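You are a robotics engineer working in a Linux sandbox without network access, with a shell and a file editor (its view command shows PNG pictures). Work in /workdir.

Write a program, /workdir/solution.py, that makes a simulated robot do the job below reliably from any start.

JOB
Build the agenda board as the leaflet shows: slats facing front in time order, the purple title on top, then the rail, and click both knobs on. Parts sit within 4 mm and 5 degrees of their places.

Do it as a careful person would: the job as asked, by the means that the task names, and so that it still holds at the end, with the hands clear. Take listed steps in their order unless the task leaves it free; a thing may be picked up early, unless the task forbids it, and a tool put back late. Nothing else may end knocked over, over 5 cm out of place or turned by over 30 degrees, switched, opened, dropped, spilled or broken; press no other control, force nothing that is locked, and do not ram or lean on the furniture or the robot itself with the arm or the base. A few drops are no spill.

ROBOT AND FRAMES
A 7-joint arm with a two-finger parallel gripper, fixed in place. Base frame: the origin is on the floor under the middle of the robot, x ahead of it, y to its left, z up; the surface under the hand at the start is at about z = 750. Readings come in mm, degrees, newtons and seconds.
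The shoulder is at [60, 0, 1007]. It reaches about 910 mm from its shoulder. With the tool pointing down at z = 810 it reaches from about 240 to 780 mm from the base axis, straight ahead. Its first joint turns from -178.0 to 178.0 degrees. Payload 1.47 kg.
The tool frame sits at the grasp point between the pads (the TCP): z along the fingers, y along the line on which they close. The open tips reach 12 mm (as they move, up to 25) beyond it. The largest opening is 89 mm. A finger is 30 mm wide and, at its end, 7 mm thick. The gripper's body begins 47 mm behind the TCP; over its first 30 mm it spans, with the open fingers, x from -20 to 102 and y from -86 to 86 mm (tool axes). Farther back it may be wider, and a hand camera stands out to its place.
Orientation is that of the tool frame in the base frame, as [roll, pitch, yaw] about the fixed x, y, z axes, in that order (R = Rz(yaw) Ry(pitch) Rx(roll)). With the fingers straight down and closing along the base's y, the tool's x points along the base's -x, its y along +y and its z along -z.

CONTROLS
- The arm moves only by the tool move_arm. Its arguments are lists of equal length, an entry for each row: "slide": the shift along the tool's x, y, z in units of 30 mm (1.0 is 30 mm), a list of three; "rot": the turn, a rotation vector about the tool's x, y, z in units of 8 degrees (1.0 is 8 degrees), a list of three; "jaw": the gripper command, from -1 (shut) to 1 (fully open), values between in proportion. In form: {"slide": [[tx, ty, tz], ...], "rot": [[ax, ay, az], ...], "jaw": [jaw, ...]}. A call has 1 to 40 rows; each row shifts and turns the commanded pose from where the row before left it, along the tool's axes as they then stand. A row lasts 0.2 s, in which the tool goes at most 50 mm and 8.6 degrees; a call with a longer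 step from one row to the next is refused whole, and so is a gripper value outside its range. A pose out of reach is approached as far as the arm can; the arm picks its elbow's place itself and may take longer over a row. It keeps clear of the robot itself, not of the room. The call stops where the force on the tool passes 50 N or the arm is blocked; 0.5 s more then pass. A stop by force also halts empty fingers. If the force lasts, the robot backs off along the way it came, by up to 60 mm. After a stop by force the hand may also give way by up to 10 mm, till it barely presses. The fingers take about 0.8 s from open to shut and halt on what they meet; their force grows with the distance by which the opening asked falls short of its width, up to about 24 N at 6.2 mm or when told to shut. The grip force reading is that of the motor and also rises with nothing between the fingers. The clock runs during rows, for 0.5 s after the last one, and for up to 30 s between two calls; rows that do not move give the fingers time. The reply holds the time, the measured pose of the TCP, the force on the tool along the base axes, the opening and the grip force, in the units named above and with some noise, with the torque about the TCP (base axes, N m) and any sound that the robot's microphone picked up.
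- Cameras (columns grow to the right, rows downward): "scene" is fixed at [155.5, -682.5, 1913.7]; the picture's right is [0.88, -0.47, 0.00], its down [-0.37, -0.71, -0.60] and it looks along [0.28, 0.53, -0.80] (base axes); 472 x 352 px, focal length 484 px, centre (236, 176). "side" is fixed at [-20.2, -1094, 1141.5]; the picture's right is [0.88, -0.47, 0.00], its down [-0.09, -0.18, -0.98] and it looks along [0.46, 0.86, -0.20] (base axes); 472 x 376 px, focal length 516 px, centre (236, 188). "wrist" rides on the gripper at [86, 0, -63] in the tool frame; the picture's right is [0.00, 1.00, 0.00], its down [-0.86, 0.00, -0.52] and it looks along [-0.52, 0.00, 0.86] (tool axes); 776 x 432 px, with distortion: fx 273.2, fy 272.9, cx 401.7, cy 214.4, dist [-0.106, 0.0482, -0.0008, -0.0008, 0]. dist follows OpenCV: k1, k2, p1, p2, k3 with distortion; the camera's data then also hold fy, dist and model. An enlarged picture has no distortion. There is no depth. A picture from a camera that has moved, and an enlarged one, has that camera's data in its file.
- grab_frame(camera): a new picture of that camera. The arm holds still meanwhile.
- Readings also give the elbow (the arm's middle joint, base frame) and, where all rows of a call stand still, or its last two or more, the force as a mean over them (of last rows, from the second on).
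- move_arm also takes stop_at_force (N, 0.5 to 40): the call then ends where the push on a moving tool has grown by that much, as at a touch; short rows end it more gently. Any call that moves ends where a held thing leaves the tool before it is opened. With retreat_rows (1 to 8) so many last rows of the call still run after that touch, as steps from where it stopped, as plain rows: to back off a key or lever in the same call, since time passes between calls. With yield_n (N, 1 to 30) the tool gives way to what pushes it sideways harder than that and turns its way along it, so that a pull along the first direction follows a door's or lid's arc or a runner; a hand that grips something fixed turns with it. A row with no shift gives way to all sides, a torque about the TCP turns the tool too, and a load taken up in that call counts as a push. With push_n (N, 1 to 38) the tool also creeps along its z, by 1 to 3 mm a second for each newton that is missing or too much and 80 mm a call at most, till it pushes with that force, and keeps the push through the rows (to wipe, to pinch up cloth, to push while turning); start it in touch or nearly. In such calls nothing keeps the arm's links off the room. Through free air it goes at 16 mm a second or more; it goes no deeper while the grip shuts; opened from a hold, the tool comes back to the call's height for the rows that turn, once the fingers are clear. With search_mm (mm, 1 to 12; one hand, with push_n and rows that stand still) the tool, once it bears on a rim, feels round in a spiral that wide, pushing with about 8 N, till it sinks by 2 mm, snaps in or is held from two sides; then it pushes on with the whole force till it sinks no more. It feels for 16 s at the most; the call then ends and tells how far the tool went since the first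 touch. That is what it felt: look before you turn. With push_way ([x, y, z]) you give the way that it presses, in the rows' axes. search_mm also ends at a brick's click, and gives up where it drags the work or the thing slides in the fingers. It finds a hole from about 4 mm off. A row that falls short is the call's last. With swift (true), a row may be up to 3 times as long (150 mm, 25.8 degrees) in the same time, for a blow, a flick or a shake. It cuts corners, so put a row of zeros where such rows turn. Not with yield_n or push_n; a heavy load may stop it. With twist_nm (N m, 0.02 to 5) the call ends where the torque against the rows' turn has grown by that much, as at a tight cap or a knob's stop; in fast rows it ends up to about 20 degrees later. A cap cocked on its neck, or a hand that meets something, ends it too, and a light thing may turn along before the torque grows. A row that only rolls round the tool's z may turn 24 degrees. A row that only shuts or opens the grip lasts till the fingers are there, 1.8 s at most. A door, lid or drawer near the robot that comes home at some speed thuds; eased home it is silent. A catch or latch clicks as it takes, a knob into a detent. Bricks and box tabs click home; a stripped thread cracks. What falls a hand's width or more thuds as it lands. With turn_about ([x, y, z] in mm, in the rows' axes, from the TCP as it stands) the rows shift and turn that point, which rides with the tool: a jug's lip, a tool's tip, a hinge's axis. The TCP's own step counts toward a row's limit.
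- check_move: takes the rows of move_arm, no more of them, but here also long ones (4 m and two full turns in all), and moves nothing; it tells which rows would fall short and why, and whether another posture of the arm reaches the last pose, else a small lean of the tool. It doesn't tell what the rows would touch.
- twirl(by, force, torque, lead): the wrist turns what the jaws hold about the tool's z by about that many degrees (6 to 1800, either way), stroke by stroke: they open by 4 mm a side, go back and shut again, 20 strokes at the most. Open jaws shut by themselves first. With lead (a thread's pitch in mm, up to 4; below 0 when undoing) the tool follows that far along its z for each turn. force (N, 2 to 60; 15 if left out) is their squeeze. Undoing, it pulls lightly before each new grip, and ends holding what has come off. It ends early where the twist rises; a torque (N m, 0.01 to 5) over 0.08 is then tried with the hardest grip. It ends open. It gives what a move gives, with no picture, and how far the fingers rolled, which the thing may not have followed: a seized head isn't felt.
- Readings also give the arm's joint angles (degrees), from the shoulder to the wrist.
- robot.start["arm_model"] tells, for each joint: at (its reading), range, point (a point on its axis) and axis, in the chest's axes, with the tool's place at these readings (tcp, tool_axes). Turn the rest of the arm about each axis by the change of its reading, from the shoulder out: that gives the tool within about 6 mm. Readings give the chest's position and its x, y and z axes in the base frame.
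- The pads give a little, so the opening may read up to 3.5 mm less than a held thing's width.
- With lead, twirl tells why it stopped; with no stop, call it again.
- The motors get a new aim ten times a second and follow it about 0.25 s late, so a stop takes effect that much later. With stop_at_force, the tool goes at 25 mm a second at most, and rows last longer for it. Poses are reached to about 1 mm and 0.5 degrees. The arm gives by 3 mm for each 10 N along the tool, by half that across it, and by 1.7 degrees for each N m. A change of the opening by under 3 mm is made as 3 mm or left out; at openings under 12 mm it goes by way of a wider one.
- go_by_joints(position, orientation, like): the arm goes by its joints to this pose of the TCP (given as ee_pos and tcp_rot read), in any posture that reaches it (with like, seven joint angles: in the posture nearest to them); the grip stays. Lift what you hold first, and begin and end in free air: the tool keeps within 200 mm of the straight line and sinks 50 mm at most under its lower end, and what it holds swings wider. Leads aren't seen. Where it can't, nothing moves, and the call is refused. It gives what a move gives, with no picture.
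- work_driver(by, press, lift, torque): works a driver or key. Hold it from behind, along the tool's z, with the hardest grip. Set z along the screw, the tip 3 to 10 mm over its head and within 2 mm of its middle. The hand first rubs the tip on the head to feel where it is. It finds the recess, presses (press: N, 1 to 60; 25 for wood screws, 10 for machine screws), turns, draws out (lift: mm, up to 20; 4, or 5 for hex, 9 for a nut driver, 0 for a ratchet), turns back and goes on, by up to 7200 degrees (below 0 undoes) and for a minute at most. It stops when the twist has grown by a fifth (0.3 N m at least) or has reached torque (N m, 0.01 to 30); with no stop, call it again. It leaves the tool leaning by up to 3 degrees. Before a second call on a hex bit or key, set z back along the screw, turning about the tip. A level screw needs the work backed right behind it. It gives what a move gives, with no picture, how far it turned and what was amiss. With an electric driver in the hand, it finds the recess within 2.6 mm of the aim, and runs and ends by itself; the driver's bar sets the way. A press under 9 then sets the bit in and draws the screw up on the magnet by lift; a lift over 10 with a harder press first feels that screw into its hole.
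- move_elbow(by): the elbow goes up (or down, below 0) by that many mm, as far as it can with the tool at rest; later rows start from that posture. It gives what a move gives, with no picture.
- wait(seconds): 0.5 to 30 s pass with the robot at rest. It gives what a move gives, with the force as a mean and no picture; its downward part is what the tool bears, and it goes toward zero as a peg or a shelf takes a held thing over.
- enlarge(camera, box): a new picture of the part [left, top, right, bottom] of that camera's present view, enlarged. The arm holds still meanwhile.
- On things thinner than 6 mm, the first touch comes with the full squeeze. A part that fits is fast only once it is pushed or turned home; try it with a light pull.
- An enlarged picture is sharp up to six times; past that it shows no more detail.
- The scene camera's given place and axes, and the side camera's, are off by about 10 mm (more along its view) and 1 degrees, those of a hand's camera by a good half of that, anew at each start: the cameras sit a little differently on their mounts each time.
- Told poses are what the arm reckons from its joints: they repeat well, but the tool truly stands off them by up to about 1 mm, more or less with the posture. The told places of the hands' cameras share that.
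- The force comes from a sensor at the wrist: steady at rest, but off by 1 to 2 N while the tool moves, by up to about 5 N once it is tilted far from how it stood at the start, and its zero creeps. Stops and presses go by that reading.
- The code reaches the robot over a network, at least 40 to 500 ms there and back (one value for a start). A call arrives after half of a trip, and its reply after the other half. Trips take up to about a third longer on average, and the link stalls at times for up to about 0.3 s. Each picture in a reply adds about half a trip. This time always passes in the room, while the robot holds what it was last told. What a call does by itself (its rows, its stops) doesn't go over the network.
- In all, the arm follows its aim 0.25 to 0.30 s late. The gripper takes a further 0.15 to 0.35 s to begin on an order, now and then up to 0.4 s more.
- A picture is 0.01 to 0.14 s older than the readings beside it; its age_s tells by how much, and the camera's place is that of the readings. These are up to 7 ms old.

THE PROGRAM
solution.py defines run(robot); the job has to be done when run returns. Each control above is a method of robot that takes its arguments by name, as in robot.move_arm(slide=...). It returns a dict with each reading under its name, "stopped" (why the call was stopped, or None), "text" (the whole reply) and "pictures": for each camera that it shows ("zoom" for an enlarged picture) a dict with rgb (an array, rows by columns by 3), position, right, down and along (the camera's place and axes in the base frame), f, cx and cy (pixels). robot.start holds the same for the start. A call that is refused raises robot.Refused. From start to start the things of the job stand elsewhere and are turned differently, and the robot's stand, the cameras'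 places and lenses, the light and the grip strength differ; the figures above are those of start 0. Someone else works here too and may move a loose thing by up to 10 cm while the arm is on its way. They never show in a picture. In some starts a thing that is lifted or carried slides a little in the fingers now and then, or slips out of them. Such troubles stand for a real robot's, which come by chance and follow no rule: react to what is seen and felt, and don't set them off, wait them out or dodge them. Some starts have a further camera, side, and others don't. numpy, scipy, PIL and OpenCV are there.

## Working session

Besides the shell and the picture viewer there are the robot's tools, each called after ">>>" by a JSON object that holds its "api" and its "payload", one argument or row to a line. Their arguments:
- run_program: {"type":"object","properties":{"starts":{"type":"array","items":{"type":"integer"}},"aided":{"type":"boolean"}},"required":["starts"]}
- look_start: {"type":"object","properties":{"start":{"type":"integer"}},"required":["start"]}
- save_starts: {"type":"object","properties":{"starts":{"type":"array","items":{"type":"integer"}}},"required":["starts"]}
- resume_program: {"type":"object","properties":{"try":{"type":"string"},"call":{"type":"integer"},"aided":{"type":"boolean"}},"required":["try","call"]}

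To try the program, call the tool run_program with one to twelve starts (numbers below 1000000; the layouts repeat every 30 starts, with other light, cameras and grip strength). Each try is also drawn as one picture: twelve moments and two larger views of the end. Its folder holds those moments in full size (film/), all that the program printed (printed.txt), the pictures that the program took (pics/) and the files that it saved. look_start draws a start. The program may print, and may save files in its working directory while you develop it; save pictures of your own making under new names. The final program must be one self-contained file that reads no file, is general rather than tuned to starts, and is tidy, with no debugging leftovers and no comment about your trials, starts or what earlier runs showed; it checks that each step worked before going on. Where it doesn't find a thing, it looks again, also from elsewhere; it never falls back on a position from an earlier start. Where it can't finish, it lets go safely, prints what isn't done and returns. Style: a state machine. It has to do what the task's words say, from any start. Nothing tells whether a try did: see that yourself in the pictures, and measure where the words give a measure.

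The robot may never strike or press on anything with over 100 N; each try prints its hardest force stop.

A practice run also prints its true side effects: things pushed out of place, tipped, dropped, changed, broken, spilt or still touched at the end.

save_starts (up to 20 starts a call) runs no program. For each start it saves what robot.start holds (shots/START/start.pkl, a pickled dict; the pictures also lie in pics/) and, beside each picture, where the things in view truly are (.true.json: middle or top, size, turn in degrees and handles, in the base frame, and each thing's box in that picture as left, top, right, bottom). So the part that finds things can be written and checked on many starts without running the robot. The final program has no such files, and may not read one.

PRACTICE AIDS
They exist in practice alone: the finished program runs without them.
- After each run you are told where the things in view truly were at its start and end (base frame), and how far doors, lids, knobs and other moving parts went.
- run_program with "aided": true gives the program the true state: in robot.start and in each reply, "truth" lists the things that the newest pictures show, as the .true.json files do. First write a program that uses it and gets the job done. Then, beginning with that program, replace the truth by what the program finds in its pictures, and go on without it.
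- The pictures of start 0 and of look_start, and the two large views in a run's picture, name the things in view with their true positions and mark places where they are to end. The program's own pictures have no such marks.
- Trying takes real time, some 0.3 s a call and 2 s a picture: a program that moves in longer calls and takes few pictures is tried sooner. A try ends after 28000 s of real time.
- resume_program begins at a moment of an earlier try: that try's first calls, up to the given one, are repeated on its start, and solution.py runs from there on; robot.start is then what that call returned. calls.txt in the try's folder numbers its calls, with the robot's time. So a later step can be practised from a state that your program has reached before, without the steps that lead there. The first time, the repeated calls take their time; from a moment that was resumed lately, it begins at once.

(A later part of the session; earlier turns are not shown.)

```bash
cd /workdir; cat src/g_builder.py
```

```text
# ------------------------------------------------------------------------------- builder

class State(enum.Enum):
    SURVEY = enum.auto()
    STUDY = enum.auto()
    ORIENT = enum.auto()
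    FIND = enum.auto()
    PLAN = enum.auto()
    DRAG = enum.auto()
    PICK = enum.auto()
    GAUGE = enum.auto()
    CARRY = enum.auto()
    INSERT = enum.auto()
    RELEASE = enum.auto()
    CHECK = enum.auto()
    SET_DOWN = enum.auto()
    RECOVER = enum.auto()
    FINISH = enum.auto()
    DONE = enum.auto()


@dataclass(eq=False)
class Step:
    name: str
    seat: np.ndarray        # where the part belongs, in the plinth's frame
    done: bool = False

    @property
    def rise(self):
        """The height above the seat from which the part is put in."""
        top = PLINTH_HEIGHT if self.name == "post" else POST_TOP + PIN_HEIGHT
        return top + 9 - self.seat[2, 3]


@dataclass(eq=False)
class Move:
    """One part's way in one grasp."""
    grasp: Grasp
    source: np.ndarray
    direct: bool            # false where the part is only set down to be grasped anew
    clutter: np.ndarray     # boxes for what stands around the source
    place: np.ndarray = None


def leaflet_steps(plinth):
    """The steps in the leaflet's order; of two like parts the farther one comes first."""
    seats = sorted(POST_SEATS, key=lambda seat: -norm((plinth @ seat)[:3, 3] - SHOULDER))
    return [*[Step("post", seat) for seat in seats],
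            *[Step(name, level(z=PLINTH_HEIGHT + k * SLAT_HEIGHT)) for k, name in enumerate(SLAT_HUES)],
            Step("rail", level(z=POST_TOP)),
            *[Step("knob", seat @ level(PIN_X, 0, POST_HEIGHT + RAIL_HEIGHT)) for seat in seats]]


TABLE_BOX = box((0, 1400), (-1000, 1000), (TABLE - 100, TABLE - 4))
LOW_THINGS = raised(TABLE_BOX, 34)
EYE_HEIGHT, SURVEY_HEIGHT, FARTHEST = 1135.0, 1260.0, 950.0
SURVEY_EYES = [((470, -210), (470, 290)), ((560, -330), (400, 30), (560, 400)),
               ((620, -100), (380, -300), (620, 220), (330, 420))]
STUDY_VIEWS = [((0, -190), 40), ((150, 0), -100), ((0, 190), -40), ((-150, 0), 100)]
NEUTRAL = aimed((450, 50, 1150), 0, 20)
GREATEST_WEIGHT = 2.3       # newtons; a greater load means that the holder comes along
PATIENCE = 10


class Builder:
    """The state machine. Each state is a method that returns the next state."""

    def __init__(self, robot):
        self.arm = Arm(robot)
        self.steps = leaflet_steps(np.eye(4))
        self.plan_view = self.plinth = None
        self.plinth_seen = self.front_known = False
        self.table_edge = np.inf
        self.leads = {name: [] for name in KINDS}      # where parts are thought to be
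        self.loose = {name: [] for name in KINDS}      # measured poses of parts yet to be used
        self.left_at = {}                              # where the hand last let go of a part
        self.astray = set()                            # parts that may lie anywhere, in any way
        self.neighbours = NOTHING                      # boxes of the slats that stand by a fallen part
        self.prints = {}                               # each slat's print as seen upright
        self.move = None
        self.held = None                               # the part's pose in the tool frame
        self.clear_height = 0.0                        # where the last descent began
        self.spread = np.zeros(2)                      # how the posts' tops stand apart beyond plan
        self.surveys = self.setbacks = 0
        self.troubled = None
        self.failures = []                             # poses aimed at in vain in this step

    def run(self):
        state = State.SURVEY
        while state is not State.DONE:
            try:
                state = getattr(self, state.name.lower())()
            except (Trouble, self.arm.robot.Refused) as trouble:
                print(f"{state.name}: {trouble}")
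                self.troubled, self.setbacks = state, self.setbacks + 1
                state = State.RECOVER if self.setbacks < PATIENCE + 3 else State.FINISH

    # What is known

    @property
    def step(self):
        return next((step for step in self.steps if not step.done), None)

    @property
    def kind(self):
        return KINDS[self.step.name]

    @property
    def seat(self):
        return self.plinth @ self.step.seat

    @property
    def cargo(self):
        """The boxes of the held part in the tool frame."""
        return NOTHING if self.held is None else self.held @ self.kind.shape.boxes

    @property
    def front(self):
        return bearing(-self.plinth[:3, 1])

    def offset(self, at):
        """How far the corners of the step's part at that pose are from where they belong."""
        corners = self.kind.shape.corners
        return min(norm(mapped(at @ level(yaw=turn) - self.seat, corners), axis=1).max()
                   for turn in self.kind.symmetries)

    def over_plinth(self, at):
        return (np.abs((inv(self.plinth) @ at)[:2, 3]) < PLINTH.high[:2]).all()

    def needed(self, name):
        return sum(step.name == name and not step.done for step in self.steps)

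    def built(self, plinth):
        """The boxes of the parts that are in place."""
        return np.concatenate([NOTHING, *[plinth @ step.seat @ KINDS[step.name].shape.boxes
                                          for step in self.steps if step.done]])

    def things(self, besides=None):
        """The boxes of the board and of the known loose parts, but for the part at `besides`."""
        if self.plinth is None:
            return NOTHING
        free = max(0, self.needed("post") - (self.held is not None))
        standing = [(PLINTH, self.plinth),
                    *[(KINDS[step.name].shape, self.plinth @ step.seat) for step in self.steps if step.done],
                    *[(POST, at) for at in (self.loose["post"] + self.leads["post"])[:free]]]
        return np.concatenate([self.neighbours, *[at @ shape.boxes for shape, at in standing
                                                  if besides is None or difference(at, besides)[0] > 6]])

    def obstacles(self, floor=TABLE_BOX, besides=None):
        wall = box((0, 1400), (min(self.table_edge + 15, 1000), 1400), (0, 2000))
        return np.concatenate([[floor, wall], self.things(besides)])

    def travel(self, goal, avoid=NOTHING):
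        clutter = NOTHING if self.move is None else self.move.clutter
        self.arm.travel(goal, np.concatenate([self.obstacles(LOW_THINGS), clutter, avoid]), self.cargo)

    def untwist(self):
        """Gives a twisted arm its usual posture back; whether that was needed. A flipped wrist
        is first stretched out, so that the hand swings little as it turns over."""
        twisted, neutral = self.arm.twisted, NEUTRAL
        if self.arm.flipped:
            neutral = NEUTRAL @ pitched(40) @ level(yaw=np.copysign(90, -self.arm.joints[6]))
        if twisted:
            self.travel(neutral)
            self.arm.unfold(neutral)
        return twisted

    # Looking

    def view(self, eye, target, turn=0.0):
        """The tool pose for that view, moved away from the wall where it comes too near."""
        tool = self.arm.overlook(eye, target, turn)
        body = body_boxes(tool[None], finger_boxes(FULL_OPENING))[0]
        leftmost = (body[:, 1, 3] + np.abs(body[:, 1, :3]).sum(axis=1)).max()
        return level(y=min(0.0, self.table_edge - 15 - leftmost)) @ tool

    def look_at(self, shape, at, margin, way, slant=1.0):
        """A close picture of the shape from a place with a free view, if possible toward `way`;
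        after a look in vain, from beside that."""
        if self.troubled in (State.FIND, State.ORIENT):
            way += (0, 25, -25)[self.setbacks % 3]
        points, middle = mapped(at, shape.points[::5]), mapped(at, shape.middle)
        distance = slant * (120 if shape is SLAT else 80)
        eyes = [middle + distance * toward(way + turn) + (EYE_HEIGHT - middle[2]) * UP
                for turn in (0, 35, -35, 70, -70, 110, -110)]
        others = self.things(besides=at)
        hidden = [behind(others, eye, points).mean() + 0.04 * k for k, eye in enumerate(eyes)]
        self.arm.set_opening(FULL_OPENING)
        self.travel(self.view(eyes[np.argmin(hidden)], middle))
        picture = self.arm.close_picture(mapped(at, shape.corners), margin)
        if self.over_plinth(at):
            picture.camera = self.plinth @ inv(self.plinth_in_view()) @ picture.camera
        return picture

    def plinth_in_view(self):
        """The plinth's pose as it seems from where the arm stands, since the camera's told place
        errs with the arm's posture."""
        picture = self.arm.close_picture(mapped(self.plinth, PLINTH.corners), 12)
        at, support = locate([picture], PLINTH, self.plinth, (7, 7, 4, 0, 0, 0), (5, 5, 2, 0.2, 0.2, 0.3),
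                             self.things(besides=self.plinth), tones=self.tones_of("dark"))
        return at if support > 0.6 else self.plinth

    def tones_of(self, look):
        """The function that makes things of that look stand out in a picture, if there is one."""
        if look in ("dark", *SLAT_HUES):
            return lambda picture: look_of(picture.rgb, self.plan_view.colour, look)
        return None

    def coloured(self, picture, at, others):
        """Whether the step's part at that pose stands out by its colour, if it is a slat."""
        return self.kind is not SLATS or Sight(picture, SLAT, at, others).contrast(
            inv(picture.camera) @ at, self.tones_of(self.step.name)(picture)) > 0.3

    def measure(self, picture, guess, span=(4, 4, 3), turns=(0,)):
        """The exact pose of the step's part near `guess`; None if it doesn't show."""
        kind, others = self.kind, self.things(besides=guess)
        along, sideways, spin = np.minimum(span, kind.doubt)
        at, support = max((locate([picture], kind.shape, guess @ level(yaw=turn),
                                  (along, sideways, 0, 0, 0, spin), (along, sideways, 0.7, 0.2, 0.2, spin),
                                  others, kind.shape.centre(guess), self.tones_of(self.step.name))
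                           for turn in turns), key=lambda result: result[1])
        return at if support > kind.proof and self.coloured(picture, at, others) else None

    def examine(self, lead):
        """Looks closely at a lead; the exact pose of the part there, or None."""
        kind = self.kind
        if kind is not SLATS:
            picture = self.look_at(kind.shape, lead, 35, azimuth(lead[:3, 3]) + 180)
            at = self.measure(picture, lead, kind.doubt, (0, 180) if kind is POSTS else (0,))
            return None if at is None or self.over_plinth(at) else at
        first = None
        for _ in range(2):
            picture = self.look_at(SLAT, lead, 45, bearing(-lead[:3, 1]))
            at = self.measure(picture, lead, kind.doubt)
            if at is None:
                break
            if lettering([picture], at) > 0:
                self.prints[self.step.name] = print_pattern(picture, at)
                return at
            first, lead = at if first is None else first, at @ level(yaw=180)
        return first

    def search(self, lead):
        """Looks at a lead from two sides; the pose of the part there however it lies, or None."""
        kind, shape, tones = self.kind, self.kind.shape, self.tones_of(self.step.name)
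        centre = shape.centre(lead)
        pictures = [self.look_at(shape, lead, 50, bearing(side * centre[:3, 1]), 2.8 if kind is KNOBS else 1)
                    for side in (1, -1)]
        self.neighbours = self.standing_slats(pictures)
        others = np.concatenate([self.plinth @ PLINTH.boxes, self.built(self.plinth), self.neighbours])
        ground = raised(centre, shape.heights(lead)[0] - centre[2, 3])
        guesses = [(lead, np.minimum(kind.stances[0][1], 4)),
                   *[(ground @ stance, sigma) for stance, sigma in kind.stances]]
        best, least = None, kind.proof + 0.1
        for at, sigma in guesses:
            if difference(shape.centre(at), centre)[0] < 30:
                for span in (np.multiply(sigma, (1, 1, 1, 0, 1, 1)), np.minimum(sigma, (3, 3, 3, 20, 2, 2))):
                    at, _ = locate(pictures, shape, at, span, sigma, others, shape.centre(at), tones)
                support = self.support_in(pictures, at, others)
                if support > least and self.has_room(at):
                    best, least = at, support
        return self.right_way_round(best, pictures) if kind is SLATS and best is not None else best

    def has_room(self, at):
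        """Whether the step's part can lie at that pose; only a post may reach into the plinth."""
        shape = self.kind.shape
        over_plinth = PLINTH.solids[0].heights(mapped(inv(self.plinth) @ at, shape.points)).max(axis=1).min()
        return (gaps((at @ shape.boxes)[None], self.neighbours)[0] > -3 and shape.heights(at)[0] > TABLE - 4
                and (over_plinth > -5 or self.kind is POSTS))

    def standing_slats(self, pictures):
        """The boxes of the later steps' slats, as far as the pictures show them in their rack."""
        fits = [locate(pictures, SLAT, lead, (20, 8, 0, 0, 0, 3), (20, 8, 0.7, 2, 0.2, 3),
                       tones=self.tones_of(name))
                for name in filter(self.needed, SLAT_HUES) if name != self.step.name
                for lead in self.leads[name][:1]]
        return np.concatenate([NOTHING, *[at @ SLAT.boxes for at, support in fits if support > 0.55]])

    def support_in(self, pictures, at, others):
        """How well the pictures that have it in view confirm the step's part at that pose. Each
        is fitted on its own, since views from far apart disagree a little."""
        shape = self.kind.shape
        views = [view for view in pictures if view.covered(mapped(at, shape.points), others).mean() < 0.5]
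        if not any(self.coloured(view, at, others) for view in views):
            return 0.0
        return np.mean([locate([view], shape, at, (1, 1, 0, 0, 0, 0), (1, 1, 0.5, 0, 0, 0), others,
                               shape.centre(at))[1] for view in views])

    def right_way_round(self, at, pictures):
        """Of the four poses in which a slat fills the same space, the one that agrees best with
        its print and with the way its ends pointed before."""
        before = self.left_at.get(self.step.name, np.zeros((4, 4)))[:3, 0]
        known = self.prints.get(self.step.name, 0.0)

        def agreement(way):
            likeness = max(0.5, *[(print_pattern(picture, way) * known).sum() for picture in pictures])
            return 4 * lettering(pictures, way) + 10 * likeness + way[:3, 0] @ before + 0.3 * way[2, 2]

        turns = (np.zeros(3), *180 * np.eye(3))
        return max((at @ pose(SLAT.middle, turn) @ pose(-SLAT.middle) for turn in turns), key=agreement)

    def measure_spread(self):
        """Measures the posts' tops, which may lean apart by more than the rail's holes allow."""
< truncated lines 306-640 >
...ip.feel), step=1.5, stop_at_force=3):
            arm.slide(raised(arm.aim, 1.5))
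        unladen = arm.load
        arm.set_opening(0)
        if not grip.width - 3.5 < arm.width < grip.width + 1.5:
            raise Trouble(f"the fingers missed the {name}")
        error = inv(arm.tool) @ goal
        self.held = pose(error[:3, 3] * (1, 0, 1), turn_of(error) * (0, 1, 0)) @ inv(grip.frame)
        self.loose[name] = [at for at in self.loose[name] if difference(at, source)[0] > 12]
        lifted = arm.slide(raised(arm.aim, lift), step=5, stop_at_force=12)
        if not (lifted and arm.load - unladen < GREATEST_WEIGHT) and not self.slipped_out():
            self.lower(source, beyond=0)
            self.let_go(source)
            raise Trouble(f"the {name} did not come free")
        return State.GAUGE

    def gauge(self):
        """Looks at the part in the hand, and lifts it further if it has slid down."""
        if self.slipped_out():
            raise Trouble(f"the {self.step.name} slipped out")
        underside = self.underside()
        self.measure_held()
        self.keep_height(underside)
        return State.CARRY if self.move.direct and not self.barely_held() else State.SET_DOWN

    def carry(self):
        """Takes the part to just above its place, a little aside so that the place shows."""
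        move, grip = self.move, self.move.grasp
        if max(difference(inv(self.held), grip.frame)) > 4:
            grip = replace(grip, frame=inv(self.held))
        move.place, cost = self.placing(grip)
        if cost == np.inf:
            move.direct = False
            return State.SET_DOWN
        goal = raised(move.place, self.step.rise) @ inv(self.held)
        self.travel(self.beside(goal))
        self.clear_height = goal[2, 3]
        return State.INSERT

    def beside(self, goal):
        """The goal shifted by the first of the part's peeks for which there is room."""
        axes = level(yaw=heading_of(goal))[:3, :3]
        axes[:, 1] *= np.sign(axes[:, 1] @ (SHOULDER - goal[:3, 3]))
        for peek in self.kind.peeks:
            tools = pose(axes @ peek) @ goal[None]
            if spare_reach(tools) > 0 and gaps(body_boxes(tools, self.cargo), self.things())[0] > 20:
                break
        return within_reach(tools[0])

    def align(self):
        """Measures the held part and its place in one picture; returns the place."""
        arm, place, underside = self.arm, self.move.place, self.underside()
        ahead = place[:3, 3] + 20 * toward(heading_of(arm.tool))
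        post = min((self.plinth @ seat for seat in POST_SEATS), key=lambda at: norm(at[:2, 3] - ahead[:2]))
        points = mapped(post, box_corners((-12, 12), (-9, 9), (POST_HEIGHT, POST.high[2])))
        landmarks = [(POST, post, 5)]
        if self.kind is POSTS:
            points = mapped(place, box_corners((-30, 30), (-56, 56), (12,)))
            landmarks = [(PLINTH, self.plinth, 5)]
        elif self.kind is RAILS:
            midway = np.sign((inv(self.plinth) @ post)[0, 3]) * -self.spread / 2
            skew = np.degrees(self.spread[1] / (2 * HOLE_X))
            place = self.plinth @ level(*midway, 0, skew) @ inv(self.plinth) @ place
        elif self.kind is KNOBS:
            landmarks = [(RAIL, raised(self.plinth, POST_TOP), 5), (POST, post, 1.2)]
        picture = self.measure_held(points)
        if self.barely_held():
            raise Trouble(f"the {self.step.name} has slid in the fingers")
        middle, shift = points.mean(axis=0), np.eye(4)
        for shape, anchor, span in landmarks:
            others = [*arm.tool @ self.cargo,
                      *shift @ (NOTHING if shape is PLINTH else self.things(besides=anchor))]
            at, support = locate([picture], shape, shift @ anchor, (span, span, 0, 0, 0, 0),
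                                 (span, span, span / 7, 0.1, 0.1, span / 10), others, shift @ level(*middle))
            if support > 0.45:
                shift = pose(mapped(at @ inv(anchor), middle) - middle)
            elif shape is landmarks[0][0]:
                self.plinth_seen = self.troubled is not State.INSERT
                raise Trouble("the board doesn't show where it was")
        self.keep_height(underside)
        return shift @ place

    def insert(self):
        """Puts the part into its place."""
        place = self.align()
        seated = self.thread_slat(place) if self.kind is SLATS else self.feel_in(place)
        if not seated:
            raise Trouble(f"the {self.step.name} stopped short of its place")
        if self.kind is KNOBS:
            self.click()
        return State.RELEASE

    def approach(self, *goals):
        if not self.arm.slide(*goals, step=5, stop_at_force=4):
            raise Trouble(f"the {self.step.name} was stopped above its place")

    def feel_in(self, place):
        """Lowers the part; if it stops on a rim, tries again a little to each side."""
        arm, above = self.arm, raised(place, self.step.rise - 5) @ inv(self.held)
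        self.approach(raised(above, 5), above)
        arm.settle(above, self.held[:3, 3])
        above, aside = arm.aim, 2.2 if self.kind is KNOBS else 1.4
        for turn in (0, 180, 90, 270):
            if self.lower(place):
                return True
            if above[2, 3] - arm.tool[2, 3] > 11:
                return False
            arm.slide(above, pose(aside * toward(heading_of(above) + turn)) @ above, step=5)
        return self.lower(place)

    def thread_slat(self, place):
        """Dips the end below the camera into its groove, pushes it home there to make room,
        then lets the other end in and lowers the slat."""
        arm = self.arm
        side = np.sign(place[:3, 0] @ toward(heading_of(arm.tool)))
        corner = level(side * SLAT.high[0])
        mouth = raised(place, POST_TOP + TABLE - place[2, 3]) @ corner
        start, dipped, home, flat, threaded = [
            mouth @ level(side * forward, 0, height) @ pitched(side * pitch) @ inv(self.held @ corner)
            for forward, height, pitch in ((-3, 4, 8), (-3, -6, 8), (0, -6, 8), (0.7, -9, 0), (0, -13, 0))]

        def glide(origin, *goals):
            return arm.slide(*arm.aim @ inv(origin) @ goals, step=2, stop_at_force=3.5)

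        self.approach(start)
        arm.settle(start, (self.held @ corner)[:3, 3])
        if not glide(start, dipped):
            return False
        glide(dipped, home)
        glide(home, flat, threaded)
        return (arm.tool @ self.held)[2, 3] < mouth[2, 3] - 7.5 and self.lower(place)

    def lower(self, place, beyond=2.0):
        """Lowers the part until it rests; whether it has gone all the way down."""
        arm, seated = self.arm, (place @ inv(self.held))[2, 3]
        for force, allowed in ((5, 2.5), (9, 7)):
            arm.slide(raised(arm.aim, seated - arm.tool[2, 3] - beyond), step=5, stop_at_force=force)
            if self.slipped_out():
                raise Trouble(f"the {self.step.name} slipped out")
            if arm.tool[2, 3] - seated < allowed:
                return True
        return False

    def click(self):
        """Presses the knob home, harder if no click is heard."""
        arm = self.arm
        arm.sounds = ""
        for force in (19, 32):
            if arm.slide(raised(arm.aim, -force - 3), step=2, stop_at_force=force):
                arm.slide(raised(arm.aim, arm.tool[2, 3] - arm.aim[2, 3]), step=4)
            if "snap" in arm.sounds:
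                return
        raise Trouble("the knob did not click")

    def let_go(self, at, height=0.0):
        """Opens the fingers and takes them clear of the part, which is then thought to be at
        `at`, and up to that height at least."""
        arm, grip, name = self.arm, self.move.grasp, self.step.name
        arm.set_opening(grip.opening)
        self.held, self.left_at[name] = None, at
        self.leads[name].insert(0, at)
        arm.leave(max(height, arm.aim[2, 3] + grip.hover, self.kind.shape.heights(at)[1] + 38))

    def release(self):
        """Lets go, once a picture shows that the part has not tipped in the fingers."""
        arm = self.arm
        if self.kind in (POSTS, RAILS):
            self.measure_held(others=self.things())
            if (arm.tool @ self.held)[2, 2] < np.cos(np.radians(3.5 if self.kind is POSTS else 2.0)):
                raise Trouble(f"the {self.step.name} has tipped on its way in")
        self.let_go(self.move.place, arm.aim[2, 3] + self.step.rise)
        return State.CHECK

    def check(self):
        """Looks at the board from the front: the part has to show in its place. If the very
        first one doesn't, the plinth is measured anew."""
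        name = self.step.name
        sightings = (self.measure(self.look_at(self.kind.shape, self.seat, 15, self.front + turn), self.seat)
                     for turn in (0, 45, -45))
        if not any(at is not None and (self.kind is KNOBS or self.offset(at) < 4) for at in sightings):
            self.astray.add(name)
            self.plinth_seen = self.steps[0].done
            raise Trouble(f"the {name} doesn't show in its place")
        self.leads[name].pop(0)
        return self.next_step()

    def next_step(self):
        self.left_at.pop(self.step.name, None)
        self.step.done = True
        self.setbacks, self.troubled, self.failures, self.neighbours = 0, None, [], NOTHING
        return State.FINISH if self.step is None else State.FIND

    # Grasping anew

    def table_places(self, stance):
        """Poses of the held part in that stance on bare spots of the table, each with a cost."""
        grounds = np.array([level(x, y, TABLE, yaw) for x in range(380, 621, 40)
                            for y in range(-360, 361, 40) for yaw in range(0, 360, 30)])
        cube = box_corners((-1, 1), (-1, 1), (-1, 1))
        points = mapped(stance, np.vstack([self.kind.shape.points[::12],
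                                           *[mapped(part, cube) for part in inv(self.held) @ HAND_BODY]]))
        outlines = np.array([mapped(ground, points[points[:, 2] < 45]) for ground in grounds])
        return [(200 / room + difference(ground, self.plinth)[0] / 300, ground @ stance)
                for ground, room in zip(grounds, self.plan_view.clearance(outlines).min(axis=1)) if room > 25]

    def best_resting_place(self):
        """The place from which the held part is best grasped anew: on the table, or for a slat
        flat on the posts' tops, where the fingers get at its faces."""
        kind, held_by = self.kind, replace(self.move.grasp, frame=inv(self.held))
        obstacles, prospects = self.obstacles(), self.prospects()
        groups = [(self.table_places(stance), [prospect for prospect in prospects
                                               if np.allclose(prospect[1].stance, stance)])
                  for stance in np.unique([held_by.onto, held_by.stance], axis=0)]
        if kind is SLATS:
            groups.append(([(8.0, self.plinth @ level(0, 0, POST_TOP, yaw) @ stance)
                            for yaw in (0, 180) for stance in FLAT_SLATS], prospects))
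        best, least = None, np.inf
        for places, onward in sorted(groups, key=lambda group: group[1][0][0]):
            for cost, place in sorted(places, key=lambda option: option[0]):
                if cost + onward[0][0] + 2.5 > least:
                    break
                grip = replace(held_by, stance=place)
                place, strained = easiest(kind, grip, place, kind.lift + 15, obstacles)
                if strained < np.inf:
                    further, move = self.best_move(place, onward, least=least - cost - strained)
                    if move is not None:
                        best, least = place, cost + strained + further
        if best is None:
            raise Trouble(f"there is no place to lay the {self.step.name} down")
        return best

    def set_down(self):
        """Lays the part down to grasp it anew, or puts it back if it is still over where it was."""
        arm, place = self.arm, self.move.source
        beside_board = self.offset(place) > 60
        still_there = norm((arm.tool @ self.held - place)[:2, 3]) < 8 and (
            self.move.direct or self.barely_held())
        if not (beside_board and still_there):
            if not (beside_board and self.kind is RAILS):
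                place = self.best_resting_place()
            self.travel(raised(place, self.kind.lift + 15) @ inv(self.held))
            with contextlib.suppress(Trouble):
                self.gauge()
        self.clear_height = arm.aim[2, 3]
        self.approach(raised(place, self.kind.lift) @ inv(self.held))
        if not self.lower(place, beyond=8):
            raise Trouble(f"the {self.step.name} can't be set down there")
        self.let_go(place)
        self.setbacks += 1
        return self.next_try()

    # When something goes wrong

    def next_try(self, survey=False):
        if self.setbacks > PATIENCE:
            return State.FINISH
        name = self.step.name
        if survey or not (self.plinth_seen and self.leads[name] + self.loose[name]):
            return State.SURVEY
        self.leads[name][:0], self.loose[name] = self.loose[name], []
        return State.FIND

    def recover(self):
        """Draws the hand back and takes the step up again where that makes sense."""
        arm, move = self.arm, self.move
        if self.slipped_out():
            at_board = self.troubled in (State.INSERT, State.RELEASE)
            below = raised(arm.tool @ self.held, TABLE - self.underside())
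            self.astray.add(self.step.name)
            self.let_go(move.place if at_board else below, self.clear_height)
            return State.CHECK if at_board and self.kind is not KNOBS else self.next_try(survey=True)
        if self.troubled in (State.PICK, State.GAUGE):
            self.failures.append(move.grasp.tipped(move.source) @ move.grasp.frame)
        if self.held is None:
            arm.set_opening(max(arm.opening, 0 if move is None else move.grasp.opening))
            arm.leave(self.clear_height)
            return self.next_try()
        arm.rise_to(self.clear_height)
        hopeless = self.troubled is State.GAUGE or arm.flipped or not self.plinth_seen
        return State.SET_DOWN if hopeless or self.setbacks % 3 == 0 else State.GAUGE

    def finish(self):
        """Leaves the hand empty and clear, and tells what is not done."""
        arm, missing = self.arm, [step.name for step in self.steps if not step.done]
        print("Not done: " + ", ".join(missing) if missing else "The agenda board is built.")
        with contextlib.suppress(arm.robot.Refused):
            if self.held is not None:
                arm.slide(raised(arm.aim, TABLE - self.underside()), step=5, stop_at_force=5)
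                self.let_go(arm.tool @ self.held)
            arm.rise_to(TABLE + POST_TOP + 80)
        return State.DONE


def run(robot):
    Builder(robot).run()
```

```bash
cd /workdir; sed -n 300,645p src/g_builder.py
```

```text
        turns = (np.zeros(3), *180 * np.eye(3))
        return max((at @ pose(SLAT.middle, turn) @ pose(-SLAT.middle) for turn in turns), key=agreement)

    def measure_spread(self):
        """Measures the posts' tops, which may lean apart by more than the rail's holes allow."""
        picture = self.look_at(SLAT, raised(self.plinth, POST_TOP - SLAT_HEIGHT), 17, self.front)
        posts = [self.plinth @ seat for seat in POST_SEATS]
        fits = [locate([picture], POST, post, (4, 4, 0, 0, 0, 0), (3, 3, 0, 0.1, 0.1, 0.5),
                       self.things(besides=post), raised(post, POST_HEIGHT)) for post in posts]
        if min(support for _, support in fits) > 0.5:
            right, left = [mapped(at - post, (0, 0, POST_HEIGHT)) for (at, _), post in zip(fits, posts)]
            self.spread = (right - left) @ self.plinth[:3, :2]

    # The part in the hand

    def between_pads(self):
        """The tool's frame without the grasp's tilt: x along the part, toward the camera."""
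        return self.arm.tool @ pitched(-self.move.grasp.tilt)

    def in_front(self, at, depth=np.inf):
        """Points of the step's part at that pose on the camera's side of the fingers, from the
        farthest one to `depth` mm nearer."""
        points = mapped(inv(self.between_pads()) @ at, self.kind.shape.points)
        points = points[points[:, 0] > min(-14, points[:, 0].max() - 14)]
        reach = norm(points, axis=1)
        return mapped(self.between_pads(), points[reach > reach.max() - depth])

    def measure_held(self, also=np.zeros((0, 3)), others=()):
        """Measures how the part sits in the hand: snugly as before, slid and tipped, or as the
        grasp was planned. Returns the picture of its far end, which takes in the points `also`."""
        arm, kind, name = self.arm, self.kind, self.step.name
        expected, pivot = arm.tool @ self.held, self.between_pads()
        pictures = [arm.close_picture(np.vstack([self.in_front(expected, 26), also]), 7)]
        if kind in (POSTS, RAILS):
            pictures.append(arm.close_picture(self.in_front(expected), 10))

        def fit(guess, span, sigma):
            return locate(pictures, kind.shape, guess, span, sigma, others, pivot, self.tones_of(name))

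        forward, sink, tip = kind.play
        snug = (1.2, 1.2, 0, 0, min(tip, 1.2), 0), (1, 1, forward / 10, 0.2, tip / 6, 0.3)
        at, support = fit(expected, *snug)
        unmoved = difference(at @ inv(expected) @ pivot, pivot)[0] < 1.9
        if support < 0.8 or not unmoved:
            slack = (forward, 1.2, sink, 0, tip, 0), (forward / 2, 1, 8, 0.2, tip / 2, 0.3)
            rival = max(fit(expected, *slack), fit(arm.tool @ inv(self.move.grasp.frame), *snug),
                        key=lambda result: result[1])
            if rival[1] > support + 0.12 * unmoved:
                at, support = rival
        if support < 0.45:
            raise Trouble(f"the {name} doesn't show in the hand")
        self.held = inv(arm.tool) @ at
        return pictures[0]

    def barely_held(self):
        """Whether the part has slid so far that the fingers have little left of it."""
        grip = self.move.grasp
        return (grip.stance @ (inv(self.held) - grip.frame))[2, 3] > max(grip.hover - 23, 4)

    def slipped_out(self):
        return self.held is not None and self.arm.width < self.move.grasp.width / 2 - 1

    def underside(self):
        return mapped(self.arm.tool @ self.held, self.kind.shape.corners)[:, 2].min()

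    def keep_height(self, underside):
        """Rises by as much as the held part has sunk below that height."""
        sunk = underside - self.underside()
        if sunk > 3:
            self.arm.rise_to(self.arm.aim[2, 3] + sunk)

    # Finding the things

    def survey(self):
        """Takes wide pictures of the whole table, from other places each time."""
        pictures = []
        self.arm.set_opening(FULL_OPENING)
        for x, y in SURVEY_EYES[self.surveys % len(SURVEY_EYES)]:
            view = self.view(np.array([x, y, SURVEY_HEIGHT]), np.array([x + 110.0, y, TABLE]))
            if not (self.surveys or pictures):
                self.arm.unfold(view)
            self.travel(view)
            pictures.append(self.arm.wide_picture())
        self.plan_view = Survey(pictures, self.built(self.plinth))
        self.table_edge = max(self.plan_view.edge, self.table_edge if self.surveys else 0.0)
        self.surveys += 1
        if not self.plinth_seen:
            return State.STUDY
        self.spot_parts()
        return State.FIND

    def spotted(self, look, z, *patch):
        """The best few patches of that look that the arm can get to. Black ones on the plinth are
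        only its corners."""
        found = [at for at in self.plan_view.spot(look, TABLE + z, *patch) if norm(at[:2, 3]) < FARTHEST]
        return [at for at in found if not self.over_plinth(at)][:4] if look == "black" else found[:3]

    def usual_leads(self, name):
        """Poses of the part as it is laid out, beside the plinth."""
        if name == "post":
            leads = [block @ level(yaw=turn) @ level(-BLOCK_SOCKET_X, 0, HOLDER_FLOOR)
                     for block in self.spotted("wood", 30, 110, 60, 6, 12) for turn in (0, 180)]
        elif name == "rail":
            leads = [raised(at, REST_HEIGHT) for at in self.spotted("metal", 22, 248, 22, 5, 10)]
        elif name == "knob":
            leads = self.spotted("black", 15, 17, 17, 12, 14)
        else:
            leads = [raised(at, HOLDER_FLOOR) @ level(yaw=180 * (at[:2, 1] @ at[:2, 3] < 0))
                     for at in self.spotted(name, 27, 200, 6, 9, 10)]
        return [at for at in leads if not self.over_plinth(at)]

    def stray_leads(self, name):
        """Poses in which the part may have come to rest after a fall."""
        near = self.left_at.get(name, self.plinth)
        if name == "post":
            leads = [*self.spotted("metal", POST_HEIGHT, 12, 12, 12, 14, near),
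                     *[at @ LYING_POSTS[0] for at in self.spotted("metal", 20, 200, 20, 5, 10, near)]]
        elif name == "rail":
            leads = [raised(at, REST_HEIGHT) for at in self.spotted("metal", 14, 248, 22, 8, 10, near)]
        elif name == "knob":
            leads = self.spotted("black", 15, 17, 17, 12, 14, near)
        else:
            leads = [*[raised(at, 17) for at in self.spotted(name, 18, 200, 14, 22, 10, near)],
                     raised(self.plinth, POST_TOP)]
        return [at for at in leads if difference(at, near)[0] < 600]

    def spot_parts(self):
        """Takes leads for the parts that are still needed from the newest survey."""
        for name in filter(self.needed, KINDS):
            known = [self.left_at[name]] if name in self.left_at else []
            strays = self.stray_leads(name) if name in self.astray else []
            self.leads[name] = known + self.loose[name] + strays + self.usual_leads(name)
            self.loose[name] = []

    def circle_plinth(self, guess):
        """Pictures from all sides with the plinth's pose in each, as far as they show it. The
        places differ from one survey to the next."""
        pictures, sightings = [], []
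        for side, turn in STUDY_VIEWS:
            eye = mapped(guess @ level(yaw=25 * (self.surveys - 1)), (*side, EYE_HEIGHT + 10 - TABLE))
            view = self.view(eye, guess[:3, 3], turn)
            self.travel(view)
            if self.untwist():
                self.travel(view)
            span, spin = (28, 4) if sightings else (42, 20)
            picture = self.arm.close_picture(mapped(guess, PLINTH.corners), span + 7)
            fits = [(guess, 0.0)]
            for spans in ((span, span, 16, 0, 0, spin), (10, 10, 24, 0, 0, 2)):
                fits.append(locate([picture], PLINTH, fits[-1][0], spans, (20, 20, 12, 1, 1, 12),
                                   self.built(guess), tones=self.tones_of("dark")))
            at, support = max(fits, key=lambda fit: fit[1])
            if support < 0.6:
                break
            pictures, sightings = pictures + [picture], sightings + [at]
            guess = mean_level(sightings)
        return pictures, sightings

    def study(self):
        """Measures the plinth and calibrates the camera."""
        begun = self.steps[0].done
        for guess in [self.plinth] * begun + self.spotted("dark", 22, 270, 110, 6, 14):
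            pictures, sightings = self.circle_plinth(guess)
            if len(pictures) == len(STUDY_VIEWS):
                mount, plinth, support = calibrate(pictures, sightings, self.built(sightings[0]))
                if support > 0.7:
                    break
        else:
            raise Trouble("the plinth was not found")
        self.arm.mount = mount
        for picture in pictures + self.plan_view.pictures:
            picture.camera = picture.told @ mount
        if not begun:
            self.steps = leaflet_steps(plinth)
        elif plinth[:3, 0] @ self.plinth[:3, 0] < 0:
            plinth = plinth @ level(yaw=180)
        self.plinth, self.plinth_seen = plinth, True
        self.plan_view = Survey(self.plan_view.pictures, self.built(self.plinth))
        self.spot_parts()
        return State.FIND

    def orient(self):
        """Tells the board's front by the lettering on the plinth, now that no post can hide it."""
        ways = [self.plinth, self.plinth @ level(yaw=180)]
        pictures = [self.look_at(PLINTH, way, 12, bearing(-way[:3, 1]), 2.6) for way in ways]
        scores = [lettering(pictures, way, PLINTH_FACE, 0.12) for way in ways]
        if np.ptp(scores) < 0.8:
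            raise Trouble("the plinth's front doesn't show")
        self.plinth, self.front_known = ways[np.argmax(scores)], True
        self.steps[len(POST_SEATS):] = leaflet_steps(self.plinth)[len(POST_SEATS):]
        return State.FIND

    def find(self):
        """Measures the next part; of the posts both, since either may go first."""
        self.untwist()
        if self.kind is SLATS and not self.front_known:
            return State.ORIENT
        if self.kind is RAILS:
            self.measure_spread()
        name = self.step.name
        leads, loose = self.leads[name], self.loose[name]
        used = [self.plinth @ step.seat for step in self.steps if step.done and step.name == name]
        while leads and len(loose) < (self.needed(name) if name == "post" else 1):
            at = self.search(leads[0]) if name in self.astray else self.examine(leads[0])
            leads.pop(0)
            if at is not None and all(difference(at, other)[0] > 15 for other in loose + used):
                if self.kind is not KNOBS and self.offset(at) < 6:
                    return self.next_step()
                loose.append(at)
        if not loose:
            if self.troubled is State.FIND:
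                self.astray.add(name)
            raise Trouble(f"the {name} was not found")
        return State.PLAN

    # Moving a part

    def placing(self, grip, besides=None):
        """The part's pose in its place that suits the grasp best, and the strain there."""
        return easiest(self.kind, grip, self.seat, self.step.rise, self.obstacles(besides=besides))

    def prospects(self, besides=None):
        """Each grasp with the cost of bringing the part into its place from it, the cheapest
        first, and with whether that is done without grasping anew."""
        kind = self.kind
        costs = [self.placing(grip, besides)[1] for grip in kind.grasps]
        detour = REGRASP_COST + min(grip.cost + cost for grip, cost in zip(kind.grasps, costs))
        return sorted(((grip.cost + min(cost, detour), grip, cost < detour) for grip, cost
                       in itertools.zip_longest(kind.grasps + kind.fetching, costs, fillvalue=np.inf)),
                      key=lambda prospect: prospect[0])

    def clutter_around(self, at):
        """Boxes for what stands around the step's part, unless a holder gives it room."""
        if self.kind is not KNOBS and self.step.name not in self.astray:
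            return NOTHING
        view = Survey([*self.plan_view.pictures, self.arm.wide_picture()], self.built(self.plinth))
        return view.clutter(mapped(at, self.kind.shape.points[::3]))

    def best_move(self, at, prospects, clutter=NOTHING, least=np.inf):
        """The least cost of taking the step's part from that pose, and the move; None for the
        move if none costs less than `least`."""
        kind, obstacles, best = self.kind, self.obstacles(besides=at), None
        for onward, grip, direct in prospects:
            if onward + 0.5 < least:
                source, cost = easiest(kind, grip, grip.tipped(at), kind.lift, obstacles, clutter,
                                       self.failures)
                if onward + cost < least:
                    least = onward + cost
                    best = Move(grip, source @ inv(grip.tipped(UPRIGHT)), direct, clutter)
        return least, best

    def plan(self):
        """Chooses the part and the grasp, and whether it has to be grasped anew on the way. A
        fallen part is drawn into the open if no grasp gets at it, or after two have failed."""
        _, self.move = min((self.best_move(at, self.prospects(at), self.clutter_around(at))
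                            for at in self.loose[self.step.name]), key=lambda option: option[0])
        if self.move is None or (abs(self.move.source[2, 2]) < 0.7 and len(self.failures) % 3 == 2):
            return State.DRAG
        return State.PICK

    def touches(self, at, obstacles):
        """Tool poses with the shut fingertips as deep as they may get on the part's top, each with
        a cost for being off its middle or across it."""
        shape, centre = self.kind.shape, self.kind.shape.centre(at)
        top = raised(centre, max(shape.heights(at)[1] - 6, TABLE) - centre[2, 3])
        length = (shape.high - shape.low).max()
        spots = [(0, 0, 0), (0.35 * length, 0, 0), (-0.35 * length, 0, 0)]
        if self.kind is SLATS:
            spots += [(0, 5, 0), (0, -5, 0)]
        for spot, turn, tilt in itertools.product(spots, range(0, 360, 30), (-20, 5, 25, 45)):
            tool = aimed((0, 0, 0), bearing(centre[:3, 0]) + turn, tilt)
            touch = pose(mapped(top, spot) - lowest_tip(tool)) @ tool
            if strain(touch[None], 0, obstacles) < np.inf:
                yield norm(spot) / 70 + abs(toward(turn)[1]), touch

    def best_drag(self, at):
        """The tool pose that touches the part, and the shift after which it is best grasped. What
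        lies on a holder is drawn lengthwise from its middle if it can be, so that it neither
        catches nor tips. A rail that stands on its edge is drawn crosswise, so that it falls flat."""
        shape, prospects, clutter = self.kind.shape, self.prospects(at), self.clutter_around(at)
        obstacles, centre, bottom = self.obstacles(besides=at), shape.centre(at), shape.heights(at)[0]
        touches, propped = list(self.touches(at, obstacles)), bottom > TABLE + 4
        care, turns, after = 60.0 if propped else 1.0, range(0, 360, 30), at
        if self.kind is RAILS and at[2, 2] < 0.7:
            turns, after = (60, 90, 120, 240, 270, 300), raised(centre, bottom - centre[2, 3])
        best, least = (None, None), np.inf
        for distance, turn in itertools.product((65, 120, 40, 15), turns):
            way = np.array([pose(share * distance * centre[:3, :3] @ toward(turn))
                            for share in (0, 0.25, 0.5, 0.75, 1)])
            swept, end = way[1:, None] @ at @ shape.boxes, (way[-1] @ centre)[:3, 3]
            if gaps(swept, obstacles).min() < -2 or not (propped or self.plan_view.clearance(end[None]) > 5):
                continue
            cost = (3 * abs(np.log(distance / 65)) + care * abs(toward(turn)[1])
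                    + repetition(way[-1] @ at, self.failures) + 5 - gaps(swept, clutter, 5.0).min())
            cost += self.best_move(way[-1] @ after, prospects, clutter, least - cost)[0]
            for awkward, touch in touches:
                if cost + care * awkward < least:
                    total = cost + care * awkward + strain(way @ touch, 0, obstacles, clutter)
                    if total < least:
                        best, least = (touch, way[-1]), total
        return best

    def drag(self):
        """Draws a part into the open, with the shut fingertips on its top."""
        arm, name = self.arm, self.step.name
        at = self.loose[name][0] if self.move is None else self.move.source
        self.move, (touch, shift) = None, self.best_drag(at)
        self.failures.append(at if touch is None else shift @ at)
        if touch is None:
            raise Trouble(f"the {name} or its place is out of reach")
        arm.set_opening(0)
        self.travel(raised(touch, 36))
        self.clear_height = arm.aim[2, 3]
        if arm.slide(raised(touch, -14), step=3, stop_at_force=3):
            raise Trouble(f"the {name} is no longer there")
        arm.wipe(shift)
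        arm.rise_to(self.clear_height)
        self.left_at[name], self.loose[name] = shift @ at, []
        self.astray.add(name)
        self.setbacks += 1
        return self.next_try(survey=True)

    def pick(self):
        """Makes sure from close by that the part is still there, grips it and lifts it."""
        arm, kind, name, move, grip = self.arm, self.kind, self.step.name, self.move, self.move.grasp
        goal, hand = grip.tipped(move.source) @ grip.frame, [*HAND_BODY, *finger_boxes(grip.opening)]
        lift = max(headroom(goal @ hand, move.clutter, kind.lift),
                   headroom(move.source @ kind.shape.boxes, self.things(besides=move.source), kind.lift))
        arm.set_opening(grip.opening)
        if arm.elbow_drift > 20 and gaps(arm_boxes(goal[None]), self.things(), 60.0)[0] < 60:
            arm.unfold(arm.aim)
        self.travel(within_reach(withdrawn(goal, max(grip.hover, lift))), move.source @ kind.shape.boxes)
        self.clear_height = arm.aim[2, 3]
        source = self.measure(arm.close_picture(self.in_front(move.source), 10), move.source)
        if source is None:
            raise Trouble(f"the {name} is no longer there")
        move.source, goal = source, grip.tipped(source) @ grip.frame
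        unhindered = arm.slide(withdrawn(goal, grip.hover - 2), goal, step=5, stop_at_force=4)
        if difference(arm.tool, goal)[0] > (7 if unhindered else 3):
            raise Trouble(f"the hand did not get to the {name}")
        if grip.feel and not arm.slide(raised(goal, -grip.feel), step=1.5, stop_at_force=3):
            arm.slide(raised(arm.aim, 1.5))
        unladen = arm.load
        arm.set_opening(0)
        if not grip.width - 3.5 < arm.width < grip.width + 1.5:
            raise Trouble(f"the fingers missed the {name}")
```

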